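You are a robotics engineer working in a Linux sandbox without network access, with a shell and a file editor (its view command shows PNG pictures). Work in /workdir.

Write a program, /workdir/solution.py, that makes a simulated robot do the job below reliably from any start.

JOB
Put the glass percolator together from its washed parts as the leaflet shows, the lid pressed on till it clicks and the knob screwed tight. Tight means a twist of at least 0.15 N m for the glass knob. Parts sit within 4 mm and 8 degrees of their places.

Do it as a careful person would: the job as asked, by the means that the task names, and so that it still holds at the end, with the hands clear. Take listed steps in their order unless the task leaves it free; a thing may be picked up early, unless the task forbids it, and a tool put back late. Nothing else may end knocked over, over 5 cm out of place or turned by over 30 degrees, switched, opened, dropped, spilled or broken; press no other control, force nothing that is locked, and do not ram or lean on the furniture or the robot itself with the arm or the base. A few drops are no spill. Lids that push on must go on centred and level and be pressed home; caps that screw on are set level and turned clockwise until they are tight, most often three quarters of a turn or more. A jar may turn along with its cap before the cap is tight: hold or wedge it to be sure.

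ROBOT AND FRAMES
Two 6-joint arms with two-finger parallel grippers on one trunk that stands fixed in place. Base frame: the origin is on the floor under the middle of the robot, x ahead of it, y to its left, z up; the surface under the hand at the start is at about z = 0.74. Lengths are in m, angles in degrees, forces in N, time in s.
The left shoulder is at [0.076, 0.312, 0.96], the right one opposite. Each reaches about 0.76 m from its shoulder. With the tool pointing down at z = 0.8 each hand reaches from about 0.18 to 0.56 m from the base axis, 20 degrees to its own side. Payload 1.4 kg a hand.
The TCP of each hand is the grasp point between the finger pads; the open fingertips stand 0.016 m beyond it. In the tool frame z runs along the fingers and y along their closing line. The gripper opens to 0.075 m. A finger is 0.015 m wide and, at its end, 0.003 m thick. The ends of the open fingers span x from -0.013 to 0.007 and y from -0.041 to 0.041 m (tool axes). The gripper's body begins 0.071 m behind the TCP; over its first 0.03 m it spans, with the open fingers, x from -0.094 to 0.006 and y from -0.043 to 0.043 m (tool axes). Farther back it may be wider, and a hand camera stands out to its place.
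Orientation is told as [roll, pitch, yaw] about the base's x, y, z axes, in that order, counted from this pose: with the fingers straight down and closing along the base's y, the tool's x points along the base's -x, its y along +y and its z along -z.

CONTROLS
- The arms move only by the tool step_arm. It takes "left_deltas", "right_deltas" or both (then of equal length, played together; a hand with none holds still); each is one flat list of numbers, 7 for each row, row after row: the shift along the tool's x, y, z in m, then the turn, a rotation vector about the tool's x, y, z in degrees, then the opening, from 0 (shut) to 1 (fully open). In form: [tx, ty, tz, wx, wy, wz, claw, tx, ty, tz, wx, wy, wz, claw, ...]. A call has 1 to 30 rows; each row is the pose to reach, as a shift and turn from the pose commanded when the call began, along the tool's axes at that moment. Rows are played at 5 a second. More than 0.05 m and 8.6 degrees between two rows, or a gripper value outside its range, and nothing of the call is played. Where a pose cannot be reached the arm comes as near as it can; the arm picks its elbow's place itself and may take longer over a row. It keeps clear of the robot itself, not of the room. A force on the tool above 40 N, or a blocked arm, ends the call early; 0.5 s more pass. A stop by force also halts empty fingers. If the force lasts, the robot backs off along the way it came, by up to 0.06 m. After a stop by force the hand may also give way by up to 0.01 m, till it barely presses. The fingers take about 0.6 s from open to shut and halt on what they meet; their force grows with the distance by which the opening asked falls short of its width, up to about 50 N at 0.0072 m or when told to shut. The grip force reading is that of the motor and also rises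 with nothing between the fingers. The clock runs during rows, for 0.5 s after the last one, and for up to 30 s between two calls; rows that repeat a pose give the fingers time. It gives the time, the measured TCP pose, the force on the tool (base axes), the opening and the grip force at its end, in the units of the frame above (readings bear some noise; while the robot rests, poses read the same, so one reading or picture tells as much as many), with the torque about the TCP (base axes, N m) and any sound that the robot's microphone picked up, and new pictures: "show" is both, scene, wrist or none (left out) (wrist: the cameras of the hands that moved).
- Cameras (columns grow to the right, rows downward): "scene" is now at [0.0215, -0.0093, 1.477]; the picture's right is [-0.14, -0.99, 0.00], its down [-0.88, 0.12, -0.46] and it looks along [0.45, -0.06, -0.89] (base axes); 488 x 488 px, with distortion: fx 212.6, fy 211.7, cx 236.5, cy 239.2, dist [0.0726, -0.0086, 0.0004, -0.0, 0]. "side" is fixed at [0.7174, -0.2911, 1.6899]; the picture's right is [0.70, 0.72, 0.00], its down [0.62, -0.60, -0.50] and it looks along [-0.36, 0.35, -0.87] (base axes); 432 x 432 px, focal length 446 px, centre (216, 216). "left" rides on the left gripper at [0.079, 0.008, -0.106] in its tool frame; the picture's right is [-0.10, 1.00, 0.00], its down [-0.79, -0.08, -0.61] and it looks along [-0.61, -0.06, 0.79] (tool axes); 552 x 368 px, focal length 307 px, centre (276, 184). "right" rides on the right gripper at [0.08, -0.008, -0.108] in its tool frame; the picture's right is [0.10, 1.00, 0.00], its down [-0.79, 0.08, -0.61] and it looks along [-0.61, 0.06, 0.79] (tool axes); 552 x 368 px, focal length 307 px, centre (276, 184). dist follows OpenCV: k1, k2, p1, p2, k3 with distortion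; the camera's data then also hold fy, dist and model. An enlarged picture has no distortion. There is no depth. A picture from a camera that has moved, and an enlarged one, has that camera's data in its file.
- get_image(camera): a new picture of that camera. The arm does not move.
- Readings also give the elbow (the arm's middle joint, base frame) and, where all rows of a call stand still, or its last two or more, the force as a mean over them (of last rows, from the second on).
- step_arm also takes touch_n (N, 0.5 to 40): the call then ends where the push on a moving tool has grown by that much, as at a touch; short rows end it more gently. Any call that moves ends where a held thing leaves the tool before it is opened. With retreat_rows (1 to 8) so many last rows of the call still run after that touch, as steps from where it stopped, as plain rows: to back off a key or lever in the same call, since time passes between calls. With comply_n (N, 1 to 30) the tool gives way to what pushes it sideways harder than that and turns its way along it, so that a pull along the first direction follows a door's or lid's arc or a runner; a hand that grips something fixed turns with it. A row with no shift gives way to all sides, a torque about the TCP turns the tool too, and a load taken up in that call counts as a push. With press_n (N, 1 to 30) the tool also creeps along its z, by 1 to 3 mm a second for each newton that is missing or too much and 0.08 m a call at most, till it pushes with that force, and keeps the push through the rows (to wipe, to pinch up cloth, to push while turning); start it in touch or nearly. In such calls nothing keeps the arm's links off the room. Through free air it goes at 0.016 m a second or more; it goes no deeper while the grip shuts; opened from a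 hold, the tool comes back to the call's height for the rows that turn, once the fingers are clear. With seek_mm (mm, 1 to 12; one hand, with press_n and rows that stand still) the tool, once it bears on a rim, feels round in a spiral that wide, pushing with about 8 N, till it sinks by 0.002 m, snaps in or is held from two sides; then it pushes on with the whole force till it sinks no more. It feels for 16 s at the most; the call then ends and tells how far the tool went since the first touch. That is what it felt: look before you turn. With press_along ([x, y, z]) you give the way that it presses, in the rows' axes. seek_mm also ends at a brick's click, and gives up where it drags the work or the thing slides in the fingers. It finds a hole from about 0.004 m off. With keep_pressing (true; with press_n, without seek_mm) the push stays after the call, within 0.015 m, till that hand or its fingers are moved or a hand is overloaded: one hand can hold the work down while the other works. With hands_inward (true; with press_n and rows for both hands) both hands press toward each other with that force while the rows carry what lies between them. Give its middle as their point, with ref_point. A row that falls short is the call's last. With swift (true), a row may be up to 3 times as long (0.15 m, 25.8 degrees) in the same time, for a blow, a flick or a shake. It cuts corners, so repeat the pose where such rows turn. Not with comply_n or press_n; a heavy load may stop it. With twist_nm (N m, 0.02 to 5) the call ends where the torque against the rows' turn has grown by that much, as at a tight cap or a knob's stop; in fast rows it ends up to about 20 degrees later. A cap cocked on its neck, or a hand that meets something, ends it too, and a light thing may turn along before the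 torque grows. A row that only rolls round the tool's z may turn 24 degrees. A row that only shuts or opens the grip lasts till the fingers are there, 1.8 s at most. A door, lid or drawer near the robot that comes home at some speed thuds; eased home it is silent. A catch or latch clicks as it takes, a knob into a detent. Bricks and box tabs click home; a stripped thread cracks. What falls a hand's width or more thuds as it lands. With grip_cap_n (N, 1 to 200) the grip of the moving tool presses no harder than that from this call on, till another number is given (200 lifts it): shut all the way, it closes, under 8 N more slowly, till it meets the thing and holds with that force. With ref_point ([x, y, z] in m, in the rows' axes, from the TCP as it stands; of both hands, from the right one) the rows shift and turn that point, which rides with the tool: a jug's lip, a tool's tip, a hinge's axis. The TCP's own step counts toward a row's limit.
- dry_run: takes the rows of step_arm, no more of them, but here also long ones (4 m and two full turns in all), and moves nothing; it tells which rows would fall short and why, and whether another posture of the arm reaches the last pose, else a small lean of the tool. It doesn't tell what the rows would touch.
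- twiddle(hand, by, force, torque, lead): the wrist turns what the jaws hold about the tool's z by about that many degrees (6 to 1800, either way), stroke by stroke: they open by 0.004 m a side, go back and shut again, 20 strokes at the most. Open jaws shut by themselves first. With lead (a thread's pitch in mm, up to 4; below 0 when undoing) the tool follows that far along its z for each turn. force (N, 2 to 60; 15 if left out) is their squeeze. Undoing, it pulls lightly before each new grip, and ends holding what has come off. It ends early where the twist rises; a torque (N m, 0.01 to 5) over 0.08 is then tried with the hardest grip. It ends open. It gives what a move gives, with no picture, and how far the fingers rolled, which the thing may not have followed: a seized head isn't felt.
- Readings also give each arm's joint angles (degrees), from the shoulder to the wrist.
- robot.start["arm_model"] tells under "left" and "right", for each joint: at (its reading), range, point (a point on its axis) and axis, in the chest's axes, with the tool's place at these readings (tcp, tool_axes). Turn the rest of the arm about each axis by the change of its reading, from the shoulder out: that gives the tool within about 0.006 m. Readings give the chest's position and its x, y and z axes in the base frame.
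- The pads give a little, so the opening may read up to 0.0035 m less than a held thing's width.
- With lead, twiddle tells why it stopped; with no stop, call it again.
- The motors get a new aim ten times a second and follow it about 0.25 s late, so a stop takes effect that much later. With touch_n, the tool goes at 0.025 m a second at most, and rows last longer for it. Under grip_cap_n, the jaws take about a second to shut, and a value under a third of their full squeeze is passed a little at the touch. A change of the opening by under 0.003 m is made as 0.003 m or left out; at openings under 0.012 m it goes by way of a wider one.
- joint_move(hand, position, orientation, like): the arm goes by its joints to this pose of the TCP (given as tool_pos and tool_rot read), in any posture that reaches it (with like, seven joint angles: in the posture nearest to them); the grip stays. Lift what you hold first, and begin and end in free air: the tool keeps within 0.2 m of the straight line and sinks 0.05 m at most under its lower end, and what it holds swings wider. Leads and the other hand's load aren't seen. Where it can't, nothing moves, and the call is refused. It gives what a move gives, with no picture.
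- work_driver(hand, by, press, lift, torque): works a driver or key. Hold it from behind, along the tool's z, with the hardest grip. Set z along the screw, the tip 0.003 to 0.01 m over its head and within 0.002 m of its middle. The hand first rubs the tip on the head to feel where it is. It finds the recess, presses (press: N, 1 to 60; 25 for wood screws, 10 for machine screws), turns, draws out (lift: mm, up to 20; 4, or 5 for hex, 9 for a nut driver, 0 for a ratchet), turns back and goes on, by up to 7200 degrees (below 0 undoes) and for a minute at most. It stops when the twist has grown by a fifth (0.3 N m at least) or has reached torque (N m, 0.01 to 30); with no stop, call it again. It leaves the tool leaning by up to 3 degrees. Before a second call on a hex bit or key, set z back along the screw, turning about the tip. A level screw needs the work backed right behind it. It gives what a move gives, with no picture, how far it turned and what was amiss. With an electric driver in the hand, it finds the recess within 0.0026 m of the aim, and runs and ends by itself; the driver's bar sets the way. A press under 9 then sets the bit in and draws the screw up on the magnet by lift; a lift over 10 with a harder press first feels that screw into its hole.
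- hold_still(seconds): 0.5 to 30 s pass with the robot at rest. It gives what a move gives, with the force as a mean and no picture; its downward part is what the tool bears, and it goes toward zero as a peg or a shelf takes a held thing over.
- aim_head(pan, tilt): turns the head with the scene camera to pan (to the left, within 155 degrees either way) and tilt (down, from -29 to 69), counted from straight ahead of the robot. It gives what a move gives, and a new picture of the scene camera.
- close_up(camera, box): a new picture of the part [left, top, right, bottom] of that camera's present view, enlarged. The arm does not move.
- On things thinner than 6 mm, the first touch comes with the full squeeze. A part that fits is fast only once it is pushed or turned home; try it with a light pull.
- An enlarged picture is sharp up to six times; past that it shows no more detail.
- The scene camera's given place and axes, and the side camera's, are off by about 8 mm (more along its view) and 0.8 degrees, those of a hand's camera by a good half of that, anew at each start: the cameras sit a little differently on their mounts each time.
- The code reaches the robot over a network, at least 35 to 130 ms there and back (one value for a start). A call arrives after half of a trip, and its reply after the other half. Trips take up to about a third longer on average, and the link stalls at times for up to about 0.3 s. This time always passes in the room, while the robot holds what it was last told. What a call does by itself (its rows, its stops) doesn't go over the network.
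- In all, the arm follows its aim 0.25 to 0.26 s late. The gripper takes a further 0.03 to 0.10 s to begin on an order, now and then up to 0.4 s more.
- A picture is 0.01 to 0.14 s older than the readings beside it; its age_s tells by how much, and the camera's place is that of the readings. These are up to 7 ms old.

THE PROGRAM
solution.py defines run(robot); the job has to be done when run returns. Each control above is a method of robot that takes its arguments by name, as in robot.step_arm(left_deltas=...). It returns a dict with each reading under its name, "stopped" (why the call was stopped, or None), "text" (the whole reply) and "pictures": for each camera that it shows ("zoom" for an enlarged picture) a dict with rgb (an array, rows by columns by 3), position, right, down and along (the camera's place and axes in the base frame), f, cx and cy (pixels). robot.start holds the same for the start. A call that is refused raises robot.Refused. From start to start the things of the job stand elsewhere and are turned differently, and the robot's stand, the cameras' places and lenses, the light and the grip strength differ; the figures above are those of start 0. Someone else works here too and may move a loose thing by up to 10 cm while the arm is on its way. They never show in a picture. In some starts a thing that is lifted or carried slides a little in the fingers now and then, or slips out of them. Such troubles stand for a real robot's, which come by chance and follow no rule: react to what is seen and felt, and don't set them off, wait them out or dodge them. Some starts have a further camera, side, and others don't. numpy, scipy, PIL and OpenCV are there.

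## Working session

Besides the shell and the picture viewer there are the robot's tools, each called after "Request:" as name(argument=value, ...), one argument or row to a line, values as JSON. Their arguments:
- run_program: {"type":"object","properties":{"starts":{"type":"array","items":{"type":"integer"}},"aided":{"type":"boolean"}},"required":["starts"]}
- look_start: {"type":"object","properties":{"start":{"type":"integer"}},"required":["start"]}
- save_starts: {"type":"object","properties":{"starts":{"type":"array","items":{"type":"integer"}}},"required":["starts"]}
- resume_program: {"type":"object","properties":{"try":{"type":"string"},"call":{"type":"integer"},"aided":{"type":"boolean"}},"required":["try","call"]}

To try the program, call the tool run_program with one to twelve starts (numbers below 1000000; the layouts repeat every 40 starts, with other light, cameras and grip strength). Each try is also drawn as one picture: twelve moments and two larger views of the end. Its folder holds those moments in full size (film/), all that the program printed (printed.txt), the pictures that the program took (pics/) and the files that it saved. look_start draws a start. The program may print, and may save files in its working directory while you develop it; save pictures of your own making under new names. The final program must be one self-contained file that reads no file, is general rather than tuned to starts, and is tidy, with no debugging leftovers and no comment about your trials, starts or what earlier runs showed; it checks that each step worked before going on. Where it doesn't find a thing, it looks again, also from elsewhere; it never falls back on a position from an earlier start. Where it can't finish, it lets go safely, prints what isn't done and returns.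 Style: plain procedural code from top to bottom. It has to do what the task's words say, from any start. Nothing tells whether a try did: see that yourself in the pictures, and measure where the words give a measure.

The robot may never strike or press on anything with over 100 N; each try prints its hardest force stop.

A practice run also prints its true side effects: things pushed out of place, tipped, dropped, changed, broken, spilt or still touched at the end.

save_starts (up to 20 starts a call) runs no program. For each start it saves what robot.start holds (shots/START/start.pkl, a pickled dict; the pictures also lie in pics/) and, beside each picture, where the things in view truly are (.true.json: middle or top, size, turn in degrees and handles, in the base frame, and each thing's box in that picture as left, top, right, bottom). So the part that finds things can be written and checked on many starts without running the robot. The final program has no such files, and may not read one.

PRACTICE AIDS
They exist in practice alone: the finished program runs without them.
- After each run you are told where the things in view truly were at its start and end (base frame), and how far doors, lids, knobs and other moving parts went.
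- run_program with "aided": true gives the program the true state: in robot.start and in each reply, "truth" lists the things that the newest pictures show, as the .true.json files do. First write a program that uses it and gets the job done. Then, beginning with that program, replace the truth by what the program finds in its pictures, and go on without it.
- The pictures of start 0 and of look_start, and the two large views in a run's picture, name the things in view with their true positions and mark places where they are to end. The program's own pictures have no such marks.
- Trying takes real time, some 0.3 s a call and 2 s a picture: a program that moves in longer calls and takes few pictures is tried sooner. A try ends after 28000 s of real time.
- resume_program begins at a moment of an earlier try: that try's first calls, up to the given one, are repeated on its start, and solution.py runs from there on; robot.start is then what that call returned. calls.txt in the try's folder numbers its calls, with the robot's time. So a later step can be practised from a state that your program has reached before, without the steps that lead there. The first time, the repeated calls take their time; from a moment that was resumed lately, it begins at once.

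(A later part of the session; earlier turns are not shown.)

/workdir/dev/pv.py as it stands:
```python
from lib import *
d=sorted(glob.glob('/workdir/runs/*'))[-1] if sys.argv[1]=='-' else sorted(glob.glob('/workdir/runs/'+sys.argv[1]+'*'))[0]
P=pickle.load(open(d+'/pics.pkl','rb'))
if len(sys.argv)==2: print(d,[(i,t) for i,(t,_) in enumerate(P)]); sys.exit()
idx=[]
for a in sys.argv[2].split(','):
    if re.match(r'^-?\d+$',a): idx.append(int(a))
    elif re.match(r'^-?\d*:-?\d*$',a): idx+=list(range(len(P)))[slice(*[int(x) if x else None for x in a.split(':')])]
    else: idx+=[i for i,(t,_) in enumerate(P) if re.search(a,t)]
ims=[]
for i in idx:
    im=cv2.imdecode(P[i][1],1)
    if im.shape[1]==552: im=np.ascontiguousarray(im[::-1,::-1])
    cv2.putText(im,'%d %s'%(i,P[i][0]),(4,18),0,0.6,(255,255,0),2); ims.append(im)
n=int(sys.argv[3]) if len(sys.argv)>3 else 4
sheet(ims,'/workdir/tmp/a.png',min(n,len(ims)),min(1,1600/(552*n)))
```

```bash
cd /workdir && cat dev/rt.py | head -40; cat dev/lib.py | head -30; ls runs/050_start25/state*; python3 dev/pv.py 050_start46 | tr '(' '\n' | sed -n '10,40p' | tr '\n' ' '
```

```text
from sv import *
use('j_route.py')
import sv
def note(*a,**k): global LAST; LAST=k
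class R: pass
def make(s):
    r=R(); r.start=pickle.load(open('/workdir/shots/%d/start.pkl'%s,'rb')); T={}
    for f in glob.glob('/workdir/shots/%d/pics/*.true.json'%s):
        for t in json.load(open(f))['things']: T[t['name']]=t
    arms={h:new_arm(r,h) for h in HANDS}
    for h,o in zip(HANDS,HANDS[::-1]): arms[h]['other']=arms[o]; ready_arm(arms[h])
    if s in logs(): w=world_of(s)[0]
    else: w={'stack':{},'boxes':[],'spots':np.array([[x, y, TABLE] for x in np.arange(0.3, 0.55, 0.03) for y in np.arange(-0.48, 0.5, 0.03)])}
    w['arms']=arms; w['margin']=0.016; w['failed']=[]; w['rough']=set(); w['not at']=[]; w['parts']={n:tpose(T,n) for n in SIZE}; w['board']=tpose(T,'draining board')
    if T[SPRING]['tilt']>45: w['parts'][SPRING]=resting(SPRING,np.r_[T[SPRING]['centre'][:2],TABLE],{22:35,26:135}[s],90)
    return w
if __name__=='__main__':
  if len(sys.argv)==1: print({n:[round(release_height(n,p),3) for p in PLACE_PITCHES] for n in ORDER[:6]})
  for s in (list(map(int,sys.argv[1:])) or range(28)):
    w=make(s); out=[]; t=time.time()
    for n in ORDER:
        o=n.split()[1][:3]+':'
        for k in range(4):
            try:
                mv=route(w,n)
                if mv is None:
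                    arm,rot,tip,sh=drag_plan(w,n); o+='DRAG%s %s>'%({k:np.round(v*1.0,3) for k,v in LAST.items()},tip*1000); w['parts'][n]=shifted(w['parts'][n],sh); continue
                arm,yaw,pitch,goal=mv
            except Trouble as e: o+='FAIL'; break
            o+='%s%d(%.0f)'%(arm['hand'][0],pitch,LAST['cost'])
            if goal is None: break
            o+='>'
            w['parts'][n]=upright(goal[0]) if w['parts'][n][2,2]>0.9 or goal[2]!=pitch else resting(n,goal[0],goal[1],90)
        del w['parts'][n]; w['stack'][n]=np.eye(4); out.append(o)
    print('%2d'%s,'%.0fs'%(time.time()-t),' '.join(out),flush=True)
import sys,pickle,glob,types,time,json,os,re
sys.path.insert(0,'/workdir/dev')
from plot import *
def use(*files):
    g=sys._getframe(1).f_globals
    for f in files: exec(compile(open('/workdir/src/'+f).read(),f,'exec'),g)
np.set_printoptions(precision=2,suppress=True,linewidth=220)
runs/050_start25/state_100.pkl
runs/050_start25/state_155.pkl
runs/050_start25/state_61.pkl
runs/050_start25/state_8.pkl
8, 'percolator pot 0.61'),  9, 'percolator pot 0.61'),  10, 'entered pump stem'),  11, 'lowered pump stem'),  12, 'released pump stem'),  13, 'percolator pot 0.62'),  14, 'in pump stem 0.46'),  15, 'basket spring 0.52'),  16, 'basket spring 0.42'),  17, 'basket spring 0.45'),  18, 'basket spring 0.43'),  19, 'picked basket spring'),  20, 'basket spring 0.46'),  21, 'percolator pot 0.69'),  22, 'in pump stem 0.52'),  23, 'basket spring 0.44'),  24, 'percolator pot 0.64'),  25, 'basket spring 0.44'),  26, 'percolator pot 0.65'),  27, 'basket spring 0.44'),  28, 'percolator pot 0.65'),  29, 'basket spring 0.46'),  30, 'percolator pot 0.65'),  31, 'entered basket spring'),  32, 'trouble basket spring'),  33, 'trouble basket spring'),  34, 'percolator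 pot 0.75'),  35, 'in basket spring 0.11'),  36, 'basket spring 0.10'),  37, 'tipped basket spring 0.18'),  38, 'trouble basket spring'),  
```

```bash
cd /workdir; ls; wc -l src/*.py; cat dev/b.sh; cat dev/rt.py
```

```text
dev
pics
runs
shots
solution.py
src
src_ctx2
src_ctx3
src_ctx4
src_ctx5
src_ctx6
src_ctx7
src_ctx8
start0
tmp
    87 src/a_head.py
   202 src/b_arm.py
   146 src/c_plan.py
   312 src/d_vision.py
    99 src/e_eye.py
   286 src/f_survey.py
   298 src/g_pick.py
   350 src/h_place.py
   101 src/i_knob.py
   182 src/j_route.py
   189 src/k_main.py
    62 src/x_collect.py
   143 src/x_dev.py
    62 src/x_survey.py
    11 src/x_t.py
     1 src/y_t.py
  2531 total
#!/bin/bash
cd /workdir; dev/build.sh $(cd src; ls [a-w]_*.py) "$@"
from sv import *
use('j_route.py')
import sv
def note(*a,**k): global LAST; LAST=k
class R: pass
def make(s):
    r=R(); r.start=pickle.load(open('/workdir/shots/%d/start.pkl'%s,'rb')); T={}
    for f in glob.glob('/workdir/shots/%d/pics/*.true.json'%s):
        for t in json.load(open(f))['things']: T[t['name']]=t
    arms={h:new_arm(r,h) for h in HANDS}
    for h,o in zip(HANDS,HANDS[::-1]): arms[h]['other']=arms[o]; ready_arm(arms[h])
    if s in logs(): w=world_of(s)[0]
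    else: w={'stack':{},'boxes':[],'spots':np.array([[x, y, TABLE] for x in np.arange(0.3, 0.55, 0.03) for y in np.arange(-0.48, 0.5, 0.03)])}
    w['arms']=arms; w['margin']=0.016; w['failed']=[]; w['rough']=set(); w['not at']=[]; w['parts']={n:tpose(T,n) for n in SIZE}; w['board']=tpose(T,'draining board')
    if T[SPRING]['tilt']>45: w['parts'][SPRING]=resting(SPRING,np.r_[T[SPRING]['centre'][:2],TABLE],{22:35,26:135}[s],90)
    return w
if __name__=='__main__':
  if len(sys.argv)==1: print({n:[round(release_height(n,p),3) for p in PLACE_PITCHES] for n in ORDER[:6]})
  for s in (list(map(int,sys.argv[1:])) or range(28)):
    w=make(s); out=[]; t=time.time()
    for n in ORDER:
        o=n.split()[1][:3]+':'
        for k in range(4):
            try:
                mv=route(w,n)
                if mv is None:
                    arm,rot,tip,sh=drag_plan(w,n); o+='DRAG%s %s>'%({k:np.round(v*1.0,3) for k,v in LAST.items()},tip*1000); w['parts'][n]=shifted(w['parts'][n],sh); continue
                arm,yaw,pitch,goal=mv
            except Trouble as e: o+='FAIL'; break
            o+='%s%d(%.0f)'%(arm['hand'][0],pitch,LAST['cost'])
            if goal is None: break
            o+='>'
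            w['parts'][n]=upright(goal[0]) if w['parts'][n][2,2]>0.9 or goal[2]!=pitch else resting(n,goal[0],goal[1],90)
        del w['parts'][n]; w['stack'][n]=np.eye(4); out.append(o)
    print('%2d'%s,'%.0fs'%(time.time()-t),' '.join(out),flush=True)
```

```bash
cd /workdir; cat src/a_head.py src/b_arm.py
```

```text
"""Put the glass percolator together.

The head camera finds the parts. Each part is then picked and set in its place under the eye of the hand's
own camera, which fits edge models of the parts to its pictures. Lengths are in m and angles in degrees,
except in the edge models, which are written in mm. Poses are 4 x 4 frames in the base frame; a part's own
frame has its origin in the middle of its underside and z along its axis.
"""
import cv2
import numpy as np
from scipy.spatial import ConvexHull
from scipy.spatial.transform import Rotation

TABLE = 0.74
UP = np.array([0.0, 0.0, 1.0])
DOWN = np.diag([-1.0, 1.0, -1.0])
HANDS = ("left", "right")
FULL_GAP = 0.075

POT, STEM, SPRING, COLLAR = "percolator pot", "pump stem", "basket spring", "brass collar"
BASKET, FILTER, PLATE, LID = "coffee basket", "mesh filter", "spreader plate", "pot lid"
RING, KNOB = "sealing ring", "glass knob"
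ORDER = (STEM, SPRING, COLLAR, BASKET, FILTER, PLATE, LID, RING, KNOB)

# Outer radius and height of each part.
SIZE = {POT: (0.046, 0.133), STEM: (0.028, 0.142), SPRING: (0.007, 0.018), COLLAR: (0.010, 0.009),
        BASKET: (0.030, 0.036), FILTER: (0.0265, 0.020), PLATE: (0.030, 0.015), LID: (0.046, 0.032),
        RING: (0.020, 0.004), KNOB: (0.019, 0.028)}


class Trouble(Exception):
    """A step did not work out."""


# ---------------------------------------------------------------- geometry

def unit(v):
    return v / np.linalg.norm(v, axis=-1, keepdims=True)


def turn(vector):
    return Rotation.from_rotvec(vector).as_matrix()


def turn_of(rot):
    return Rotation.from_matrix(rot).as_rotvec()


def frame(rot, pos):
    out = np.zeros(np.broadcast_shapes(np.shape(rot)[:-2], np.shape(pos)[:-1]) + (4, 4))
    out[..., :3, :3], out[..., :3, 3], out[..., 3, 3] = rot, pos, 1
    return out


def upright(pos):
    return frame(np.eye(3), pos)


def shifted(pose, by):
    return frame(pose[..., :3, :3], pose[..., :3, 3] + by)


def carry(pose, points):
    return points @ np.swapaxes(pose[..., :3, :3], -1, -2) + (pose[:3, 3] if pose.ndim == 2 else pose[..., None, :3, 3])


def swing(a, b):
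    """The smallest rotation that takes direction a to direction b."""
    cross = np.cross(a, b)
    return turn(unit(cross + 1e-12) * np.arctan2(np.linalg.norm(cross), a @ b))


def angle_between(a, b):
    return np.degrees(np.arctan2(np.linalg.norm(np.cross(a, b)), a @ b))


def attitude(yaw, pitch, roll=0.0):
    angles = np.stack(np.broadcast_arrays(roll, pitch, yaw), -1)
    return Rotation.from_euler("xyz", angles.reshape(-1, 3), degrees=True).as_matrix().reshape(angles.shape + (3,)) @ DOWN


def heading(v):
    return np.degrees(np.arctan2(v[..., 1], v[..., 0]))


def level(yaw):
    return np.stack([np.cos(np.radians(yaw)), np.sin(np.radians(yaw)), 0.0 * yaw], -1)


# ---------------------------------------------------------------- the arms

JOINTS = [0, 1, 3, 4, 5, 6]
FRICTION = np.array([0.52, 1.6, 1.0, 1.3, 1.15, 0.92])
STIFFNESS = np.radians([80.0, 80, 80, 10, 10, 10])
# The elbow's range. Nearer to the straight arm than this, the hand does not go where it is sent.
ELBOW = 34.0, 150.0


def new_arm(robot, hand):
    """The state of one arm. q is what its motors read; error is how far its joints (degrees) and its base
    (degrees about x and y, mm) truly lie from what they read, and doubt is the covariance of that."""
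    start = robot.start
    given = {key: np.array(value, float) for key, value in start["arm_model"][hand].items()}
    arm = {"robot": robot, "hand": hand, "at": given["at"][JOINTS], "limits": given["range"][JOINTS].T,
           "axis": unit(given["axis"][JOINTS]), "point": given["point"][JOINTS],
           "tool": frame(Rotation.from_matrix(given["tool_axes"].T).as_matrix(), given["tcp"]),
           "chest": upright(start["chest position"]), "drift": np.eye(4), "error": np.zeros(11),
           "sag": np.zeros(6), "friction": FRICTION.copy(), "kick": np.array([FRICTION, FRICTION]),
           "gap": FULL_GAP, "held": None, "heard": "", "adrift": False, "idle": [], "stiff": []}
    arm["base"] = carry(arm["chest"], arm["point"][0])
    note_reading(arm, start)
    arm["aim"] = arm["q"]
    return arm


def forward(arm, q):
    """For joint angles (any number of sets): the tool's pose, and each joint's axis and a point on it."""
    angles = np.radians(q - arm["at"])[..., None, None]
    pose = np.broadcast_to(arm["drift"] @ arm["chest"], np.shape(q)[:-1] + (4, 4))
    axes, points = [], []
    for j, (axis, point) in enumerate(zip(arm["axis"], arm["point"])):
        axes.append(pose[..., :3, :3] @ axis)
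        points.append(pose[..., :3, :3] @ point + pose[..., :3, 3])
        k = np.cross(np.eye(3), axis)
        rot = np.eye(3) + np.sin(angles[..., j, :, :]) * k + (1 - np.cos(angles[..., j, :, :])) * (k @ k)
        pose = pose @ frame(rot, point - rot @ point)
    return pose @ arm["tool"], np.stack(axes, -2), np.stack(points, -2)


def jacobian(axes, points, at):
    """Shift of the point (m) and turn (rad) for a degree of each joint."""
    return np.radians(np.swapaxes(np.concatenate([np.cross(axes, at[..., None, :] - points), axes], -1), -1, -2))


def inverse(arm, goal, seed=None, margin=3.0):
    """Joint angles for tool poses, and by how much (m) each is missed."""
    low, high = arm["limits"] + [[margin], [-margin]]
    low[2], high[2] = ELBOW
    if seed is None:
        seed = np.zeros(goal.shape[:-2] + (6,)) + [0, 45, 85, 30, 90, 0]
        seed[..., 0] = heading(goal[..., :3, 3] - arm["base"]) * arm["axis"][0, 2]
    q = np.clip(seed + np.zeros(goal.shape[:-2] + (6,)), low, high)
    weight = np.array([1, 1, 1, 0.3, 0.3, 0.3])
    for _ in range(30):
        pose, axes, points = forward(arm, q)
        spin = turn_of((goal[..., :3, :3] @ np.swapaxes(pose[..., :3, :3], -1, -2)).reshape(-1, 3, 3))
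        error = np.concatenate([goal[..., :3, 3] - pose[..., :3, 3], spin.reshape(q.shape[:-1] + (3,))], -1) * weight
        if np.abs(error).max() < 1e-5:
            break
        jac = jacobian(axes, points, pose[..., :3, 3]) * weight[:, None]
        for _ in range(2):
            back = np.swapaxes(jac, -1, -2)
            step = np.linalg.solve(back @ jac + 2e-8 * np.eye(6), back @ error[..., None])[..., 0]
            jac = jac * ~((q <= low) & (step < 0) | (q >= high) & (step > 0))[..., None, :]
        q = np.clip(q + step / np.maximum(1, np.abs(step).max(-1, keepdims=True) / 25), low, high)
    return q, np.linalg.norm(error, axis=-1)


def note_reading(arm, reply):
    hand = arm["hand"]
    q = np.array(reply[hand + "_joint angles"])[JOINTS]
    pose, axes, points = forward(arm, q)
    jac = jacobian(axes, points, pose[:3, 3])[:3]
    rounding = carry(arm["drift"], np.array(reply[hand + "_tool_pos"])) - pose[:3, 3]
    arm["q"] = q + jac.T @ np.linalg.solve(jac @ jac.T + 1e-6 * np.eye(3), rounding)
    arm["opening"], arm["force"] = reply[hand + "_finger_gap"], np.array(reply[hand + "_contact_force"])
    arm["reply"] = reply


def joints(arm):
    return arm["q"] + arm["error"][:6]


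def tool_pose(arm):
    return forward(arm, joints(arm))[0]


def send(arm, aims, gap=None, **options):
    """Play motor aims, one to a row."""
    arm["gap"] = arm["gap"] if gap is None else gap
    aims = np.clip(aims, arm["limits"][0] + 0.3, arm["limits"][1] - 0.3)
    aims[:, 2] = np.maximum(aims[:, 2], ELBOW[0] - 3)
    poses = [forward(arm, arm["aim"])[0]]
    for pose in forward(arm, aims)[0]:
        shift, spin = pose[:3, 3] - poses[-1][:3, 3], turn_of(pose[:3, :3] @ poses[-1][:3, :3].T)
        count = int(max(np.linalg.norm(shift) / 0.045, np.degrees(np.linalg.norm(spin)) / 8)) + 1
        poses += [frame(turn(-spin * k / count) @ pose[:3, :3], pose[:3, 3] - shift * k / count) for k in range(count)][::-1]
    arm["aim"] = aims[-1]
    for first in range(0, len(poses) - 1, 30):
        steps = np.linalg.inv(poses[first]) @ np.array(poses[first + 1:first + 31])
        claw = np.full(len(steps), min(arm["gap"] / FULL_GAP, 1.0))
        rows = np.c_[steps[:, :3, 3], np.degrees(turn_of(steps[:, :3, :3])), claw]
        try:
            reply = arm["robot"].step_arm(**{arm["hand"] + "_deltas": rows.ravel().tolist()}, **options)
        except arm["robot"].Refused as refusal:
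            arm["aim"], arm["adrift"] = arm["q"], True
            raise Trouble("a move of the %s arm was refused: %s" % (arm["hand"], refusal)) from refusal
        arm["heard"] += " " + (reply.get("heard") or "")
        for each in (arm, arm["other"]):
            note_reading(each, reply)
        if reply["stopped"] or "out of reach" in reply["text"]:
            for each in (arm, arm["other"]) if reply["stopped"] else (arm,):
                each["aim"] = each["q"]
            arm["adrift"] |= not reply["stopped"]
            raise Trouble("the %s arm stopped: %s" % (arm["hand"], reply["stopped"] or "out of reach"))


def take_up_aim(arm):
    """After a row that fell short, where the motors are aimed is not known. A move by the joints sets it afresh."""
    robot, hand, reply = arm["robot"], arm["hand"], arm["reply"]
    try:
        reply = robot.joint_move(hand=hand, position=reply[hand + "_tool_pos"], orientation=reply[hand + "_tool_rot"],
                                 like=reply[hand + "_joint angles"])
    except robot.Refused:
        return
    arm["aim"], arm["adrift"] = arm["q"], False
    note_reading(arm, reply)


def glide(arm, path, gap=None, pace=1.0, free=True):
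    """Go through these joint angles. Each motor is aimed ahead by as much as its friction holds it back,
    which is learnt from the moves that end in free air."""
    path = np.vstack([joints(arm), path]) - arm["error"][:6]
    fine = np.vstack([np.linspace(a, b, 12, endpoint=False) for a, b in zip(path, path[1:])] + [path[-1]])
    poses = forward(arm, fine)[0]
    spin = np.degrees(np.linalg.norm(turn_of(poses[1:, :3, :3] @ np.swapaxes(poses[:-1, :3, :3], 1, 2)), axis=1))
    shift = np.linalg.norm(np.diff(poses[:, :3, 3], axis=0), axis=1)
    length = np.r_[0, np.cumsum(np.max([shift / 0.022, spin / 4.0, np.abs(np.diff(fine, axis=0)).max(1) / 5], 0) + 1e-9)]
    share = np.linspace(0, 1, int(length[-1] / pace) + 3)
    share -= 0.08 * np.sin(2 * np.pi * share) - 0.12 * share * (1 - share)
    rows = np.array([np.interp(share * length[-1], length, column) for column in fine.T]).T
    way, aims = np.zeros(6), []
    for before, row in zip(rows, rows[1:]):
        way = np.clip(way + (row - before) / 0.25, -1, 1)
        aims.append(row + arm["sag"] + way * arm["friction"])
    send(arm, aims + [aims[-1]] * 2 + [rows[-1] + arm["sag"]], gap)
    moved = np.abs(rows[-1] - rows[max(0, len(rows) - 4)]) > 0.8
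    short = np.clip(rows[-1] - arm["q"], -0.6, 0.6) * moved * free
    arm["sag"] += 0.2 * short
    arm["friction"] = np.clip(arm["friction"] + 0.2 * short * way, 0.5 * FRICTION, 2 * FRICTION)


def set_gap(arm, gap, **options):
    send(arm, [arm["q"] + arm["sag"]] * 3, gap, **options)


def way_to(arm, point, goal, used):
    """By how much these three joints have to turn to bring a point that rides with the tool to the goal."""
    step = np.zeros(6)
    for _ in range(2):
        pose, axes, points = forward(arm, joints(arm) + step)
        at = carry(pose, point)
        step[used] += np.linalg.solve(jacobian(axes, points, at)[:3, used], goal - at)
    return step


def creep(arm, step, tolerance):
    """Turn the joints by small angles, with short kicks against their friction, till each is within its tolerance."""
    goal = arm["q"] + step
    for _ in range(10):
        before, want = arm["q"], np.abs(goal - arm["q"])
        way = np.sign(goal - before) * (want > tolerance)
        if not way.any():
            break
        side = (way > 0).astype(int), np.arange(6)
        rest = np.where(way == 0, goal, before) + arm["sag"]
        send(arm, [rest + way * (arm["kick"][side] + 1.2 * want)] * 2 + [rest + way * want])
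        short = np.abs(way) * want - (arm["q"] - before) * way
        arm["kick"][side] += np.clip(0.5 * short + 0.06 * FRICTION * (short > 0.75 * want), -0.15, 0.25)
        arm["kick"] = np.clip(arm["kick"], 0.4 * FRICTION, 2.2 * FRICTION)


def strain(arm, q, point, force):
    """How far the motors have to be aimed beyond q for the tool to exert this force at a point of its own."""
    pose, axes, points = forward(arm, q)
    return force @ np.degrees(jacobian(axes, points, carry(pose, point))[:3]) / STIFFNESS


def shove(arm, poses, point, force):
    """Move through these poses while pushing straight down with a point of the tool."""
    path = inverse(arm, poses, joints(arm), 1.0)[0]
    lead = arm["sag"] - arm["error"][:6] + np.clip((path[-1] - joints(arm)) / 0.25, -1, 1) * arm["friction"]
    aims = [q + lead + strain(arm, q, point, -force * UP) for q in path]
    send(arm, aims + aims[-1:] * 2)


def press(arm, point, force):
    """Push straight down with a point of the tool."""
    aim = arm["q"] + arm["sag"] + strain(arm, joints(arm), point, -force * UP)
    send(arm, list(np.linspace(arm["aim"], aim, 4)[1:]) + [aim] * 2)
```

```bash
cd /workdir; cat src/j_route.py src/k_main.py
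```

```text
# ---------------------------------------------------------------- which hand takes a part where

PLACE_PITCHES = np.array([-10.0, -16, -22, -28, -34, -40])
PITCHES = np.r_[-46, PLACE_PITCHES[::-1], 0, 10, 20, 28, 36]


def slant_cost(pitch):
    return np.abs(pitch + 22) / 14 + np.maximum(-34 - pitch, 0) / 8


def retry_cost(world, arm, yaws, pitches):
    """The cost of coming at a part in a way that has failed before."""
    return sum(1.5 * np.exp(-((yaws - yaw) / 20) ** 2 - ((pitches - pitch) / 20) ** 2)
               for hand, yaw, pitch in world["failed"] if hand == arm["hand"])


def grip_costs(world, arm, name, at, pitches, yaws=None, stands=True):
    """For a part at each of these points: the best yaw of the hand at each pitch, and its cost."""
    yaws = heading(at - arm["base"])[:, None] + YAWS if yaws is None else np.broadcast_to(yaws, (len(at), len(yaws)))
    goals = grip_pose(name, at[:, None, None], yaws[:, None], pitches[:, None])
    cost = postures(world, arm, goals, stand_off(name, at)[:, None, None], wide_gap(name, stands), (name,))[1]
    if name == RING and world["board"] is not None:
        x, y, _ = np.moveaxis(np.abs(carry(np.linalg.inv(world["board"]), carry(goals, PAD[None])[..., 0, :])), -1, 0)
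        cost += 6 * np.maximum(1 - (np.hypot(x - BLOCKS, np.maximum(y - 0.028, 0)) / RING_WALL) ** 2, 0) ** 2
    cost += retry_cost(world, arm, yaws[:, None], pitches[:, None])
    return np.take_along_axis(yaws, cost.argmin(2), 1), cost.min(2)


def room_on_table(world, name, spots):
    """How far each of these points on the table is from everything but the part itself."""
    stand = posts(world, (name,))
    room = (np.linalg.norm(spots[:, None, :2] - stand[:, :2], axis=2) - stand[:, 2]).min(1)
    if world["board"] is not None:
        room = np.minimum(room, box_distance(carry(np.linalg.inv(world["board"]), spots), *BOARD))
    for pose, low, high in world["boxes"]:
        room = np.minimum(room, box_distance(carry(np.linalg.inv(pose), spots), low, high) - 0.03)
    return room


def place_costs(world, name):
    costs = {hand: np.array([best_place(world, arm, name, pitch)[1] for pitch in PLACE_PITCHES]) + slant_cost(PLACE_PITCHES)
             for hand, arm in world["arms"].items()}
    if min(cost.min() for cost in costs.values()) == np.inf:
        raise Trouble("no hand reaches the pot")
    return costs


def rate_spots(world, name, near):
    """The free places on the table, and for each the cost of taking the part there and on from there into the pot."""
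    spots = world["spots"][room_on_table(world, name, world["spots"]) > SIZE[name][0] + 0.03]
    places = place_costs(world, name)
    onward = np.full(len(spots), np.inf)
    for hand, arm in world["arms"].items():
        best = np.argsort(places[hand] + 0.01 * slant_cost(PLACE_PITCHES))[:2] if places[hand].min() < np.inf else [2]
        cost = grip_costs(world, arm, name, spots, PLACE_PITCHES[best])[1]
        onward = np.minimum(onward, (cost + np.minimum(places[hand][best], 12)).min(1))
    if onward.min(initial=np.inf) == np.inf:
        raise Trouble("there is no room to set the %s down" % name)
    return spots[onward < np.inf], (onward + 1.5 * np.linalg.norm(spots - near, axis=1))[onward < np.inf]


def best_spot(world, arm, name, pitch, spots, onward):
    """The cost of setting the part down at the best of these places, and that place with the hand's yaw and pitch there."""
    yaws, cost = (x[:, 0] for x in grip_costs(world, arm, name, spots, np.array([pitch])))
    k = (cost + onward).argmin()
    return cost[k] + onward[k], (spots[k], yaws[k], pitch)


def moves_standing(world, name):
    """The ways to take a standing part: into the pot or, where that is awkward, first to a better place."""
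    at, places = world["parts"][name][:3, 3], place_costs(world, name)
    takes = [(arm, *(x[0] for x in grip_costs(world, arm, name, at[None], PITCHES))) for arm in world["arms"].values()]
    moves = [(cost[PITCHES == pitch][0] + onward, arm, yaws[PITCHES == pitch][0], pitch, None)
             for arm, yaws, cost in takes for pitch, onward in zip(PLACE_PITCHES, places[arm["hand"]])]
    if min(move[0] for move in moves) > 2.5:
        spots, onward = rate_spots(world, name, at)
        for arm, yaws, cost in takes:
            cost = cost + slant_cost(PITCHES) + 1
            for k in np.argsort(cost)[:min(2, np.isfinite(cost).sum())]:
                value, goal = best_spot(world, arm, name, PITCHES[k], spots, onward)
                moves.append((cost[k] + value, arm, yaws[k], PITCHES[k], goal))
    return moves


def moves_tipped(world, name):
    """The ways to take a part that has tipped over: to turn it up, or first to lay it where there is room for that."""
    pose, (rests, _, _, askew) = world["parts"][name], TIPPED[name]
    at, tilt, moves = foot(name, pose), angle_between(pose[:3, 2], UP), []
    spots, onward = rate_spots(world, name, at)
    flat = tilt > 170
    for arm in world["arms"].values():
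        for way in (1, -1):
            along = None if flat else heading(way * pose[:3, 2])[None]
            yaws, cost = (x[0] for x in grip_costs(world, arm, name, at[None], PITCHES, along, False))
            for sign in (1, -1) if flat or name in (SPRING, COLLAR) else (way,):
                wanted = PITCHES - sign * (tilt - 90 * flat)
                pitches = np.clip(wanted, PITCHES[0], PITCHES[-1])
                total = cost + np.where(np.abs(wanted - pitches) < askew, 4 * np.abs(wanted - pitches) / askew, np.inf)
                for k in np.argsort(total)[:min(2, np.isfinite(total).sum())]:
                    value, goal = best_spot(world, arm, name, pitches[k], spots, onward)
                    moves.append((total[k] + value, arm, yaws[k], PITCHES[k], goal))
            k = (cost + slant_cost(PITCHES)).argmin()
            if cost[k] < np.inf:
                roomy = 20 + 20 * np.abs(np.hypot(*(spots - arm["base"])[:, :2].T) - 0.42)
                value, goal = best_spot(world, arm, name, PITCHES[k], spots, roomy)
                moves.append((cost[k] + value, arm, yaws[k], PITCHES[k], goal))
    return moves


def summit(name, pose):
    """The point on top of the part, above its heart."""
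    return np.r_[carry(pose, heart(name))[:2], pose[2, 3] - lowest(name, -pose[:3, :3])]


def drag_plan(world, name):
    """The best way to slide the part toward the middle of the table: the arm, the tool's turn, the point of the
    shut fingertips that bears on the part, and the shift."""
    top, plans = summit(name, world["parts"][name]), []
    shifts = np.vstack([length * level(np.arange(0, 360, 15)) for length in (0.04, 0.06, 0.085)])
    room = room_on_table(world, name, (top * [1, 1, 0] + UP * TABLE + np.linspace(0, shifts, 8)).reshape(-1, 3)).reshape(8, -1)
    gain = np.hypot(*(top - [0.4, 0, 0])[:2]) - np.hypot(*(top + shifts - [0.4, 0, 0]).T[:2])
    worth = 80 * gain - crowding(room[2:].min(0) - min(SIZE[name][0], room[0, 0]))
    shifts, worth = shifts[np.argsort(-worth)[:6]], np.sort(worth)[::-1][:6]
    corners = np.vstack(both_fingers(FINGER_BODIES[0][4:], 0)) / 1000
    for arm in world["arms"].values():
        bearing = heading(top - arm["base"])
        for lean in (-35, -20, 0, 30, 40, 46, 52, 58):
            rots = turn(level(bearing - 90) * np.radians(lean)) @ attitude(bearing + YAWS, 0)
            weights = np.exp(-rots[:, 2] @ corners.T / 0.001)
            tips = weights @ corners / weights.sum(1, keepdims=True)
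            goals = frame(rots, top - (rots @ tips[..., None])[..., 0])
            cost = postures(world, arm, shifted(goals, np.vstack([0 * UP, shifts])[:, None]), 0.04 * UP, 0.0, (name,))[1]
            rails = carry(goals, np.array(RAILS) / 1000)[..., 2].min(1) - TABLE
            cost = cost[0] + cost[1:] + crowding(rails) - worth[:, None] + retry_cost(world, arm, bearing + YAWS, -lean)
            k, j = np.unravel_index(cost.argmin(), cost.shape)
            plans.append((cost[k, j], arm, rots[j], tips[j], shifts[k], (arm["hand"], bearing + YAWS[j], -lean)))
    best = min(plans, key=lambda x: x[0])
    if best[0] == np.inf or worth[0] < 0:
        if name in world["rough"]:
            world["not at"].append((name, world["parts"][name][:3, 3]))
        raise Trouble("no hand can take the %s where it is" % name)
    world["failed"].append(best[5])
    note("route", name, drag=best[0], left=best[1]["hand"] == "left", how=np.array(best[5][1:]), shift=best[4])
    return best[1:5]


def drag(world, name):
    """Slide a part that no hand can take to where one can, with the shut fingertips pressed lightly on its top."""
    arm, rot, tip, shift = drag_plan(world, name)
    pose = world["parts"][name]
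    park(world, arm["other"])
    above = frame(rot, summit(name, pose) + 0.04 * UP - rot @ tip)
    travel(world, arm, vantage(world, arm, [above], carry(pose, MODELS[name]["at"][::9]), unsure(arm, pose[:3, 3]) / 2, 0.002), 0.002)
    pose = sight(world, arm, name)
    for height in (0.02, 0.008):
        reach(arm, frame(rot, summit(name, pose) + height * UP - rot @ tip), pace=0.5)
        pose = sight_again(arm, name, pose)
    settle(arm, tip, summit(name, pose) + 0.005 * UP, 0.002, 0.004)
    reach(arm, frame(rot, summit(name, pose) - 0.003 * UP - rot @ tip), pace=0.3, free=False)
    press(arm, tip, 4)
    note("touch", name)
    start = tool_pose(arm)
    shove(arm, shifted(start, np.linspace(0 * UP, shift, 16)[1:]), tip, 5)
    note("dragged", name)
    press(arm, tip, 0)
    world["parts"][name] = shifted(pose, (carry(tool_pose(arm), tip) - carry(start, tip)) * [1, 1, 0])
    world["rough"].add(name)
    rise(arm, 0.04, pace=0.5)


def route(world, name):
    """The next move for a part on the table: the arm, its yaw and pitch to take it with, and where it goes.
    That is None for the pot; else it is a point on the table, with the hand's yaw and pitch there.
    Gives None where no hand can take the part."""
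    tipped = name in TIPPED and not standing(world["parts"][name])
    best = min(moves_tipped(world, name) if tipped else moves_standing(world, name), key=lambda x: x[0], default=[np.inf])
    if best[0] == np.inf:
        return None
    note("route", name, cost=best[0], left=best[1]["hand"] == "left", yaw=best[2], pitch=best[3], goal=np.r_[best[4][0], best[4][1:]] if best[4] else 0)
    return best[1:]


# ---------------------------------------------------------------- the job

MOST_TROUBLES = 8


def back_off(world):
    """Bring both hands up clear of the work, and note it if a part has left the fingers."""
    for arm in world["arms"].values():
        if arm["adrift"]:
            take_up_aim(arm)
            world["margin"] += 0.003
        if not arm["held"] and arm["gap"] < arm["opening"] - 0.002:
            set_gap(arm, arm["opening"] + 0.01)
        centres, radii = body_balls(arm, joints(arm), arm["opening"], load(arm))
        by = TABLE + 0.18 - (centres[:, 2] - radii).min()
        if by > 0:
            goal = shifted(tool_pose(arm), stand_off(None, tool_pose(arm)[:3, 3]) * [1, 1, 0])
            rises = inverse(arm, shifted(goal, np.outer(np.linspace(0, by, 9)[1:], UP)), joints(arm), 1.0)[0]
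            glide(arm, rises, pace=0.5)
        if arm["adrift"]:
            take_up_aim(arm)
            arm["adrift"] = False
        if arm["held"] and arm["opening"] < 0.001:
            let_go(arm, 0.03)


def search_areas(world):
    """The patches of the table to search, each with an arm and poses for it to look from. First come the places that
    the head camera cannot see: behind the pot, and along the robot's own body."""
    for arm in world["arms"].values() if POT in world["parts"] else ():
        middle = world["parts"][POT][:3, 3] * [1.26, 1.26, 1]
        out = heading(middle - arm["base"])
        goals = [frame(turn(level(out - 90) * np.radians(lean)) @ attitude(out + yaw, 0),
                       middle + 0.22 * UP - lean / 220 * level(out) - 0.04 * level(out + yaw))
                 for lean in (0, 20, 35) for yaw in (0, 40, -40, 80, -80)]
        yield arm, goals, middle + 0.04 * level(np.array([180, 120, 240, 60, 300, 0]) + out)
    for x in (0.155, 0.38):
        for y in (0.16, 0.44, -0.16, -0.44):
            goals = [frame(attitude(0, pitch), [x + ahead, y, 0.94]) for pitch in (15, 0) for ahead in (0.07, 0.1)]
            corners = np.array([[x + dx, y + dy, TABLE] for dy in (-0.15, 0, 0.15) for dx in (0, 0.13)])
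            yield world["arms"]["left" if y > 0 else "right"], goals, corners


def hand_views(world):
    """Look at the table with the hands, patch by patch."""
    table = world["table"].copy()
    edge, last = np.rint((VIEW_HIGH[0] - np.array([0.26, 0.152])) * VIEW_SCALE).astype(int)
    table[edge:last] = table[edge]
    for arm, goals, corners in search_areas(world):
        gap = None if arm["held"] else 0.01
        try:
            view = vantage(world, arm, goals, corners, 0, gap or arm["opening"])
        except Trouble:
            continue
        park(world, arm["other"])
        travel(world, arm, view, gap)
        yield from_above([snap(arm, points, 0.03) for points in (corners[:4], corners[2:], corners + [0.13, 0, 0])], table)


def fell_into_place(world, name):
    """Look whether a part that has left the fingers above the pot has ended up where it belongs."""
    costs = place_costs(world, name)
    arm = world["arms"][min(costs, key=lambda hand: costs[hand].min())]
    park(world, arm["other"])
    come_to_pot(world, arm, [frame(attitude(*viewpoint(world, arm, name)), world["parts"][POT][:3, 3] + UP * 0.21)], 0.05)
    world["stack"][name] = upright(UP * PLACE[name][2])
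    if in_place(world, arm, name):
        world["parts"].pop(name, None)
        return True
    del world["stack"][name]
    if name in world["parts"]:
        world["over pot"] = None
    return False


def search(world, name):
    """Find a part that the head camera does not show: it may be hidden."""
    spots = []
    for pic in hand_views(world):
        if POT in world["parts"]:
            pic["table"] &= cv2.dilate(covered(pic, POT, world["parts"][POT]), disc(0.015)) == 0
        found, taken = find_parts(world, pic, loose_parts(world))
        if name in found:
            spots = [found[name]]
            break
        spots += [upright(at) for at in odd_spots(world, pic, taken, name)[:1]]
    if not spots:
        world["not at"] = []
        raise Trouble("the %s is nowhere to be seen" % name)
    world["parts"][name] = spots[0]
    world["rough"].add(name)


def set_aside(world, arm):
    """Set the held part down on the table, where it will be easy to take again."""
    name, pitch = arm["held"], np.clip(held_pitch(arm), PITCHES[0], PITCHES[-1])
    put_down(world, arm, *best_spot(world, arm, name, pitch, *rate_spots(world, name, tool_pose(arm)[:3, 3]))[1])


def advance(world, name, anew):
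    """Make the next move with this part: into the pot, or first to a better place on the table.
    With anew, a part that is still in the hand is set down to be gripped afresh."""
    for arm in world["arms"].values():
        if arm["held"]:
            pitch = held_pitch(arm)
            askew = abs(arm["grasp"][1, 2]) > 0.25 or not -45 < pitch < -5
            awkward = anew or askew or best_place(world, arm, name, pitch)[1] > 6
            return set_aside(world, arm) if awkward else place(world, arm, name)
    lost = name not in world["parts"] or name in world["rough"]
    if lost and name == world["over pot"] != LID and fell_into_place(world, name):
        return
    if name not in world["parts"]:
        return search(world, name)
    move = route(world, name)
    if move is None:
        return drag(world, name)
    arm, yaw, pitch, goal = move
    park(world, arm["other"])
    if pick(world, arm, name, yaw, pitch):
        return put_down(world, arm, *goal) if goal else place(world, arm, name)


def finish_step(world, name):
    """Go on with one part till it is in its place. After any trouble, back off and look at everything again."""
    troubles = 0
    for _ in range(3 * MOST_TROUBLES):
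        try:
            if world["stale"]:
                back_off(world)
                survey(world)
                world["stale"] = False
            if POT not in world["parts"]:
                search(world, POT)
            if name not in world["stack"]:
                advance(world, name, troubles % 2 == 0)
            if name in world["stack"]:
                return screw_knob(world) if name == KNOB else None
        except Trouble as trouble:
            print("%s: %s" % (name, trouble))
            troubles, world["stale"] = troubles + 1, True
            if name == RING:
                # The ring counts only once it has been seen to lie flat.
                world["stack"].pop(RING, None)
            if troubles == MOST_TROUBLES:
                break
    raise Trouble("the %s could not be fitted" % name)


def clear_hands(world):
    """Set down what is still held, and fold both arms away."""
    for _ in range(3):
        try:
            back_off(world)
            for arm in world["arms"].values():
                if arm["held"]:
                    set_aside(world, arm)
            for arm in world["arms"].values():
                park(world, arm)
            return
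        except Trouble as trouble:
            print("while clearing the hands: %s" % trouble)


def new_world(robot):
    """All that is known of the work. parts holds the poses of the pot and the loose parts, and stack those of the
    fitted parts in the pot's frame; rough names the parts whose place is only guessed."""
    arms = {hand: new_arm(robot, hand) for hand in HANDS}
    for hand, other in zip(HANDS, HANDS[::-1]):
        arms[hand]["other"] = arms[other]
    for arm in arms.values():
        ready_arm(arm)
    return {"robot": robot, "arms": arms, "parts": {}, "stack": {}, "rough": set(), "boxes": [], "board": None,
            "spots": np.zeros((0, 3)), "not at": [], "failed": [], "over pot": None, "margin": 0.016, "stale": True}


def run(robot):
    world, to_do = new_world(robot), list(ORDER)
    try:
        for arm in world["arms"].values():
            find_mount(arm)
        while to_do:
            finish_step(world, to_do[0])
            print("fitted: the %s" % to_do.pop(0))
    except Trouble as trouble:
        print("giving up: %s" % trouble)
    clear_hands(world)
    print("not done: " + ", ".join(to_do) if to_do else "The percolator is put together.")
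```

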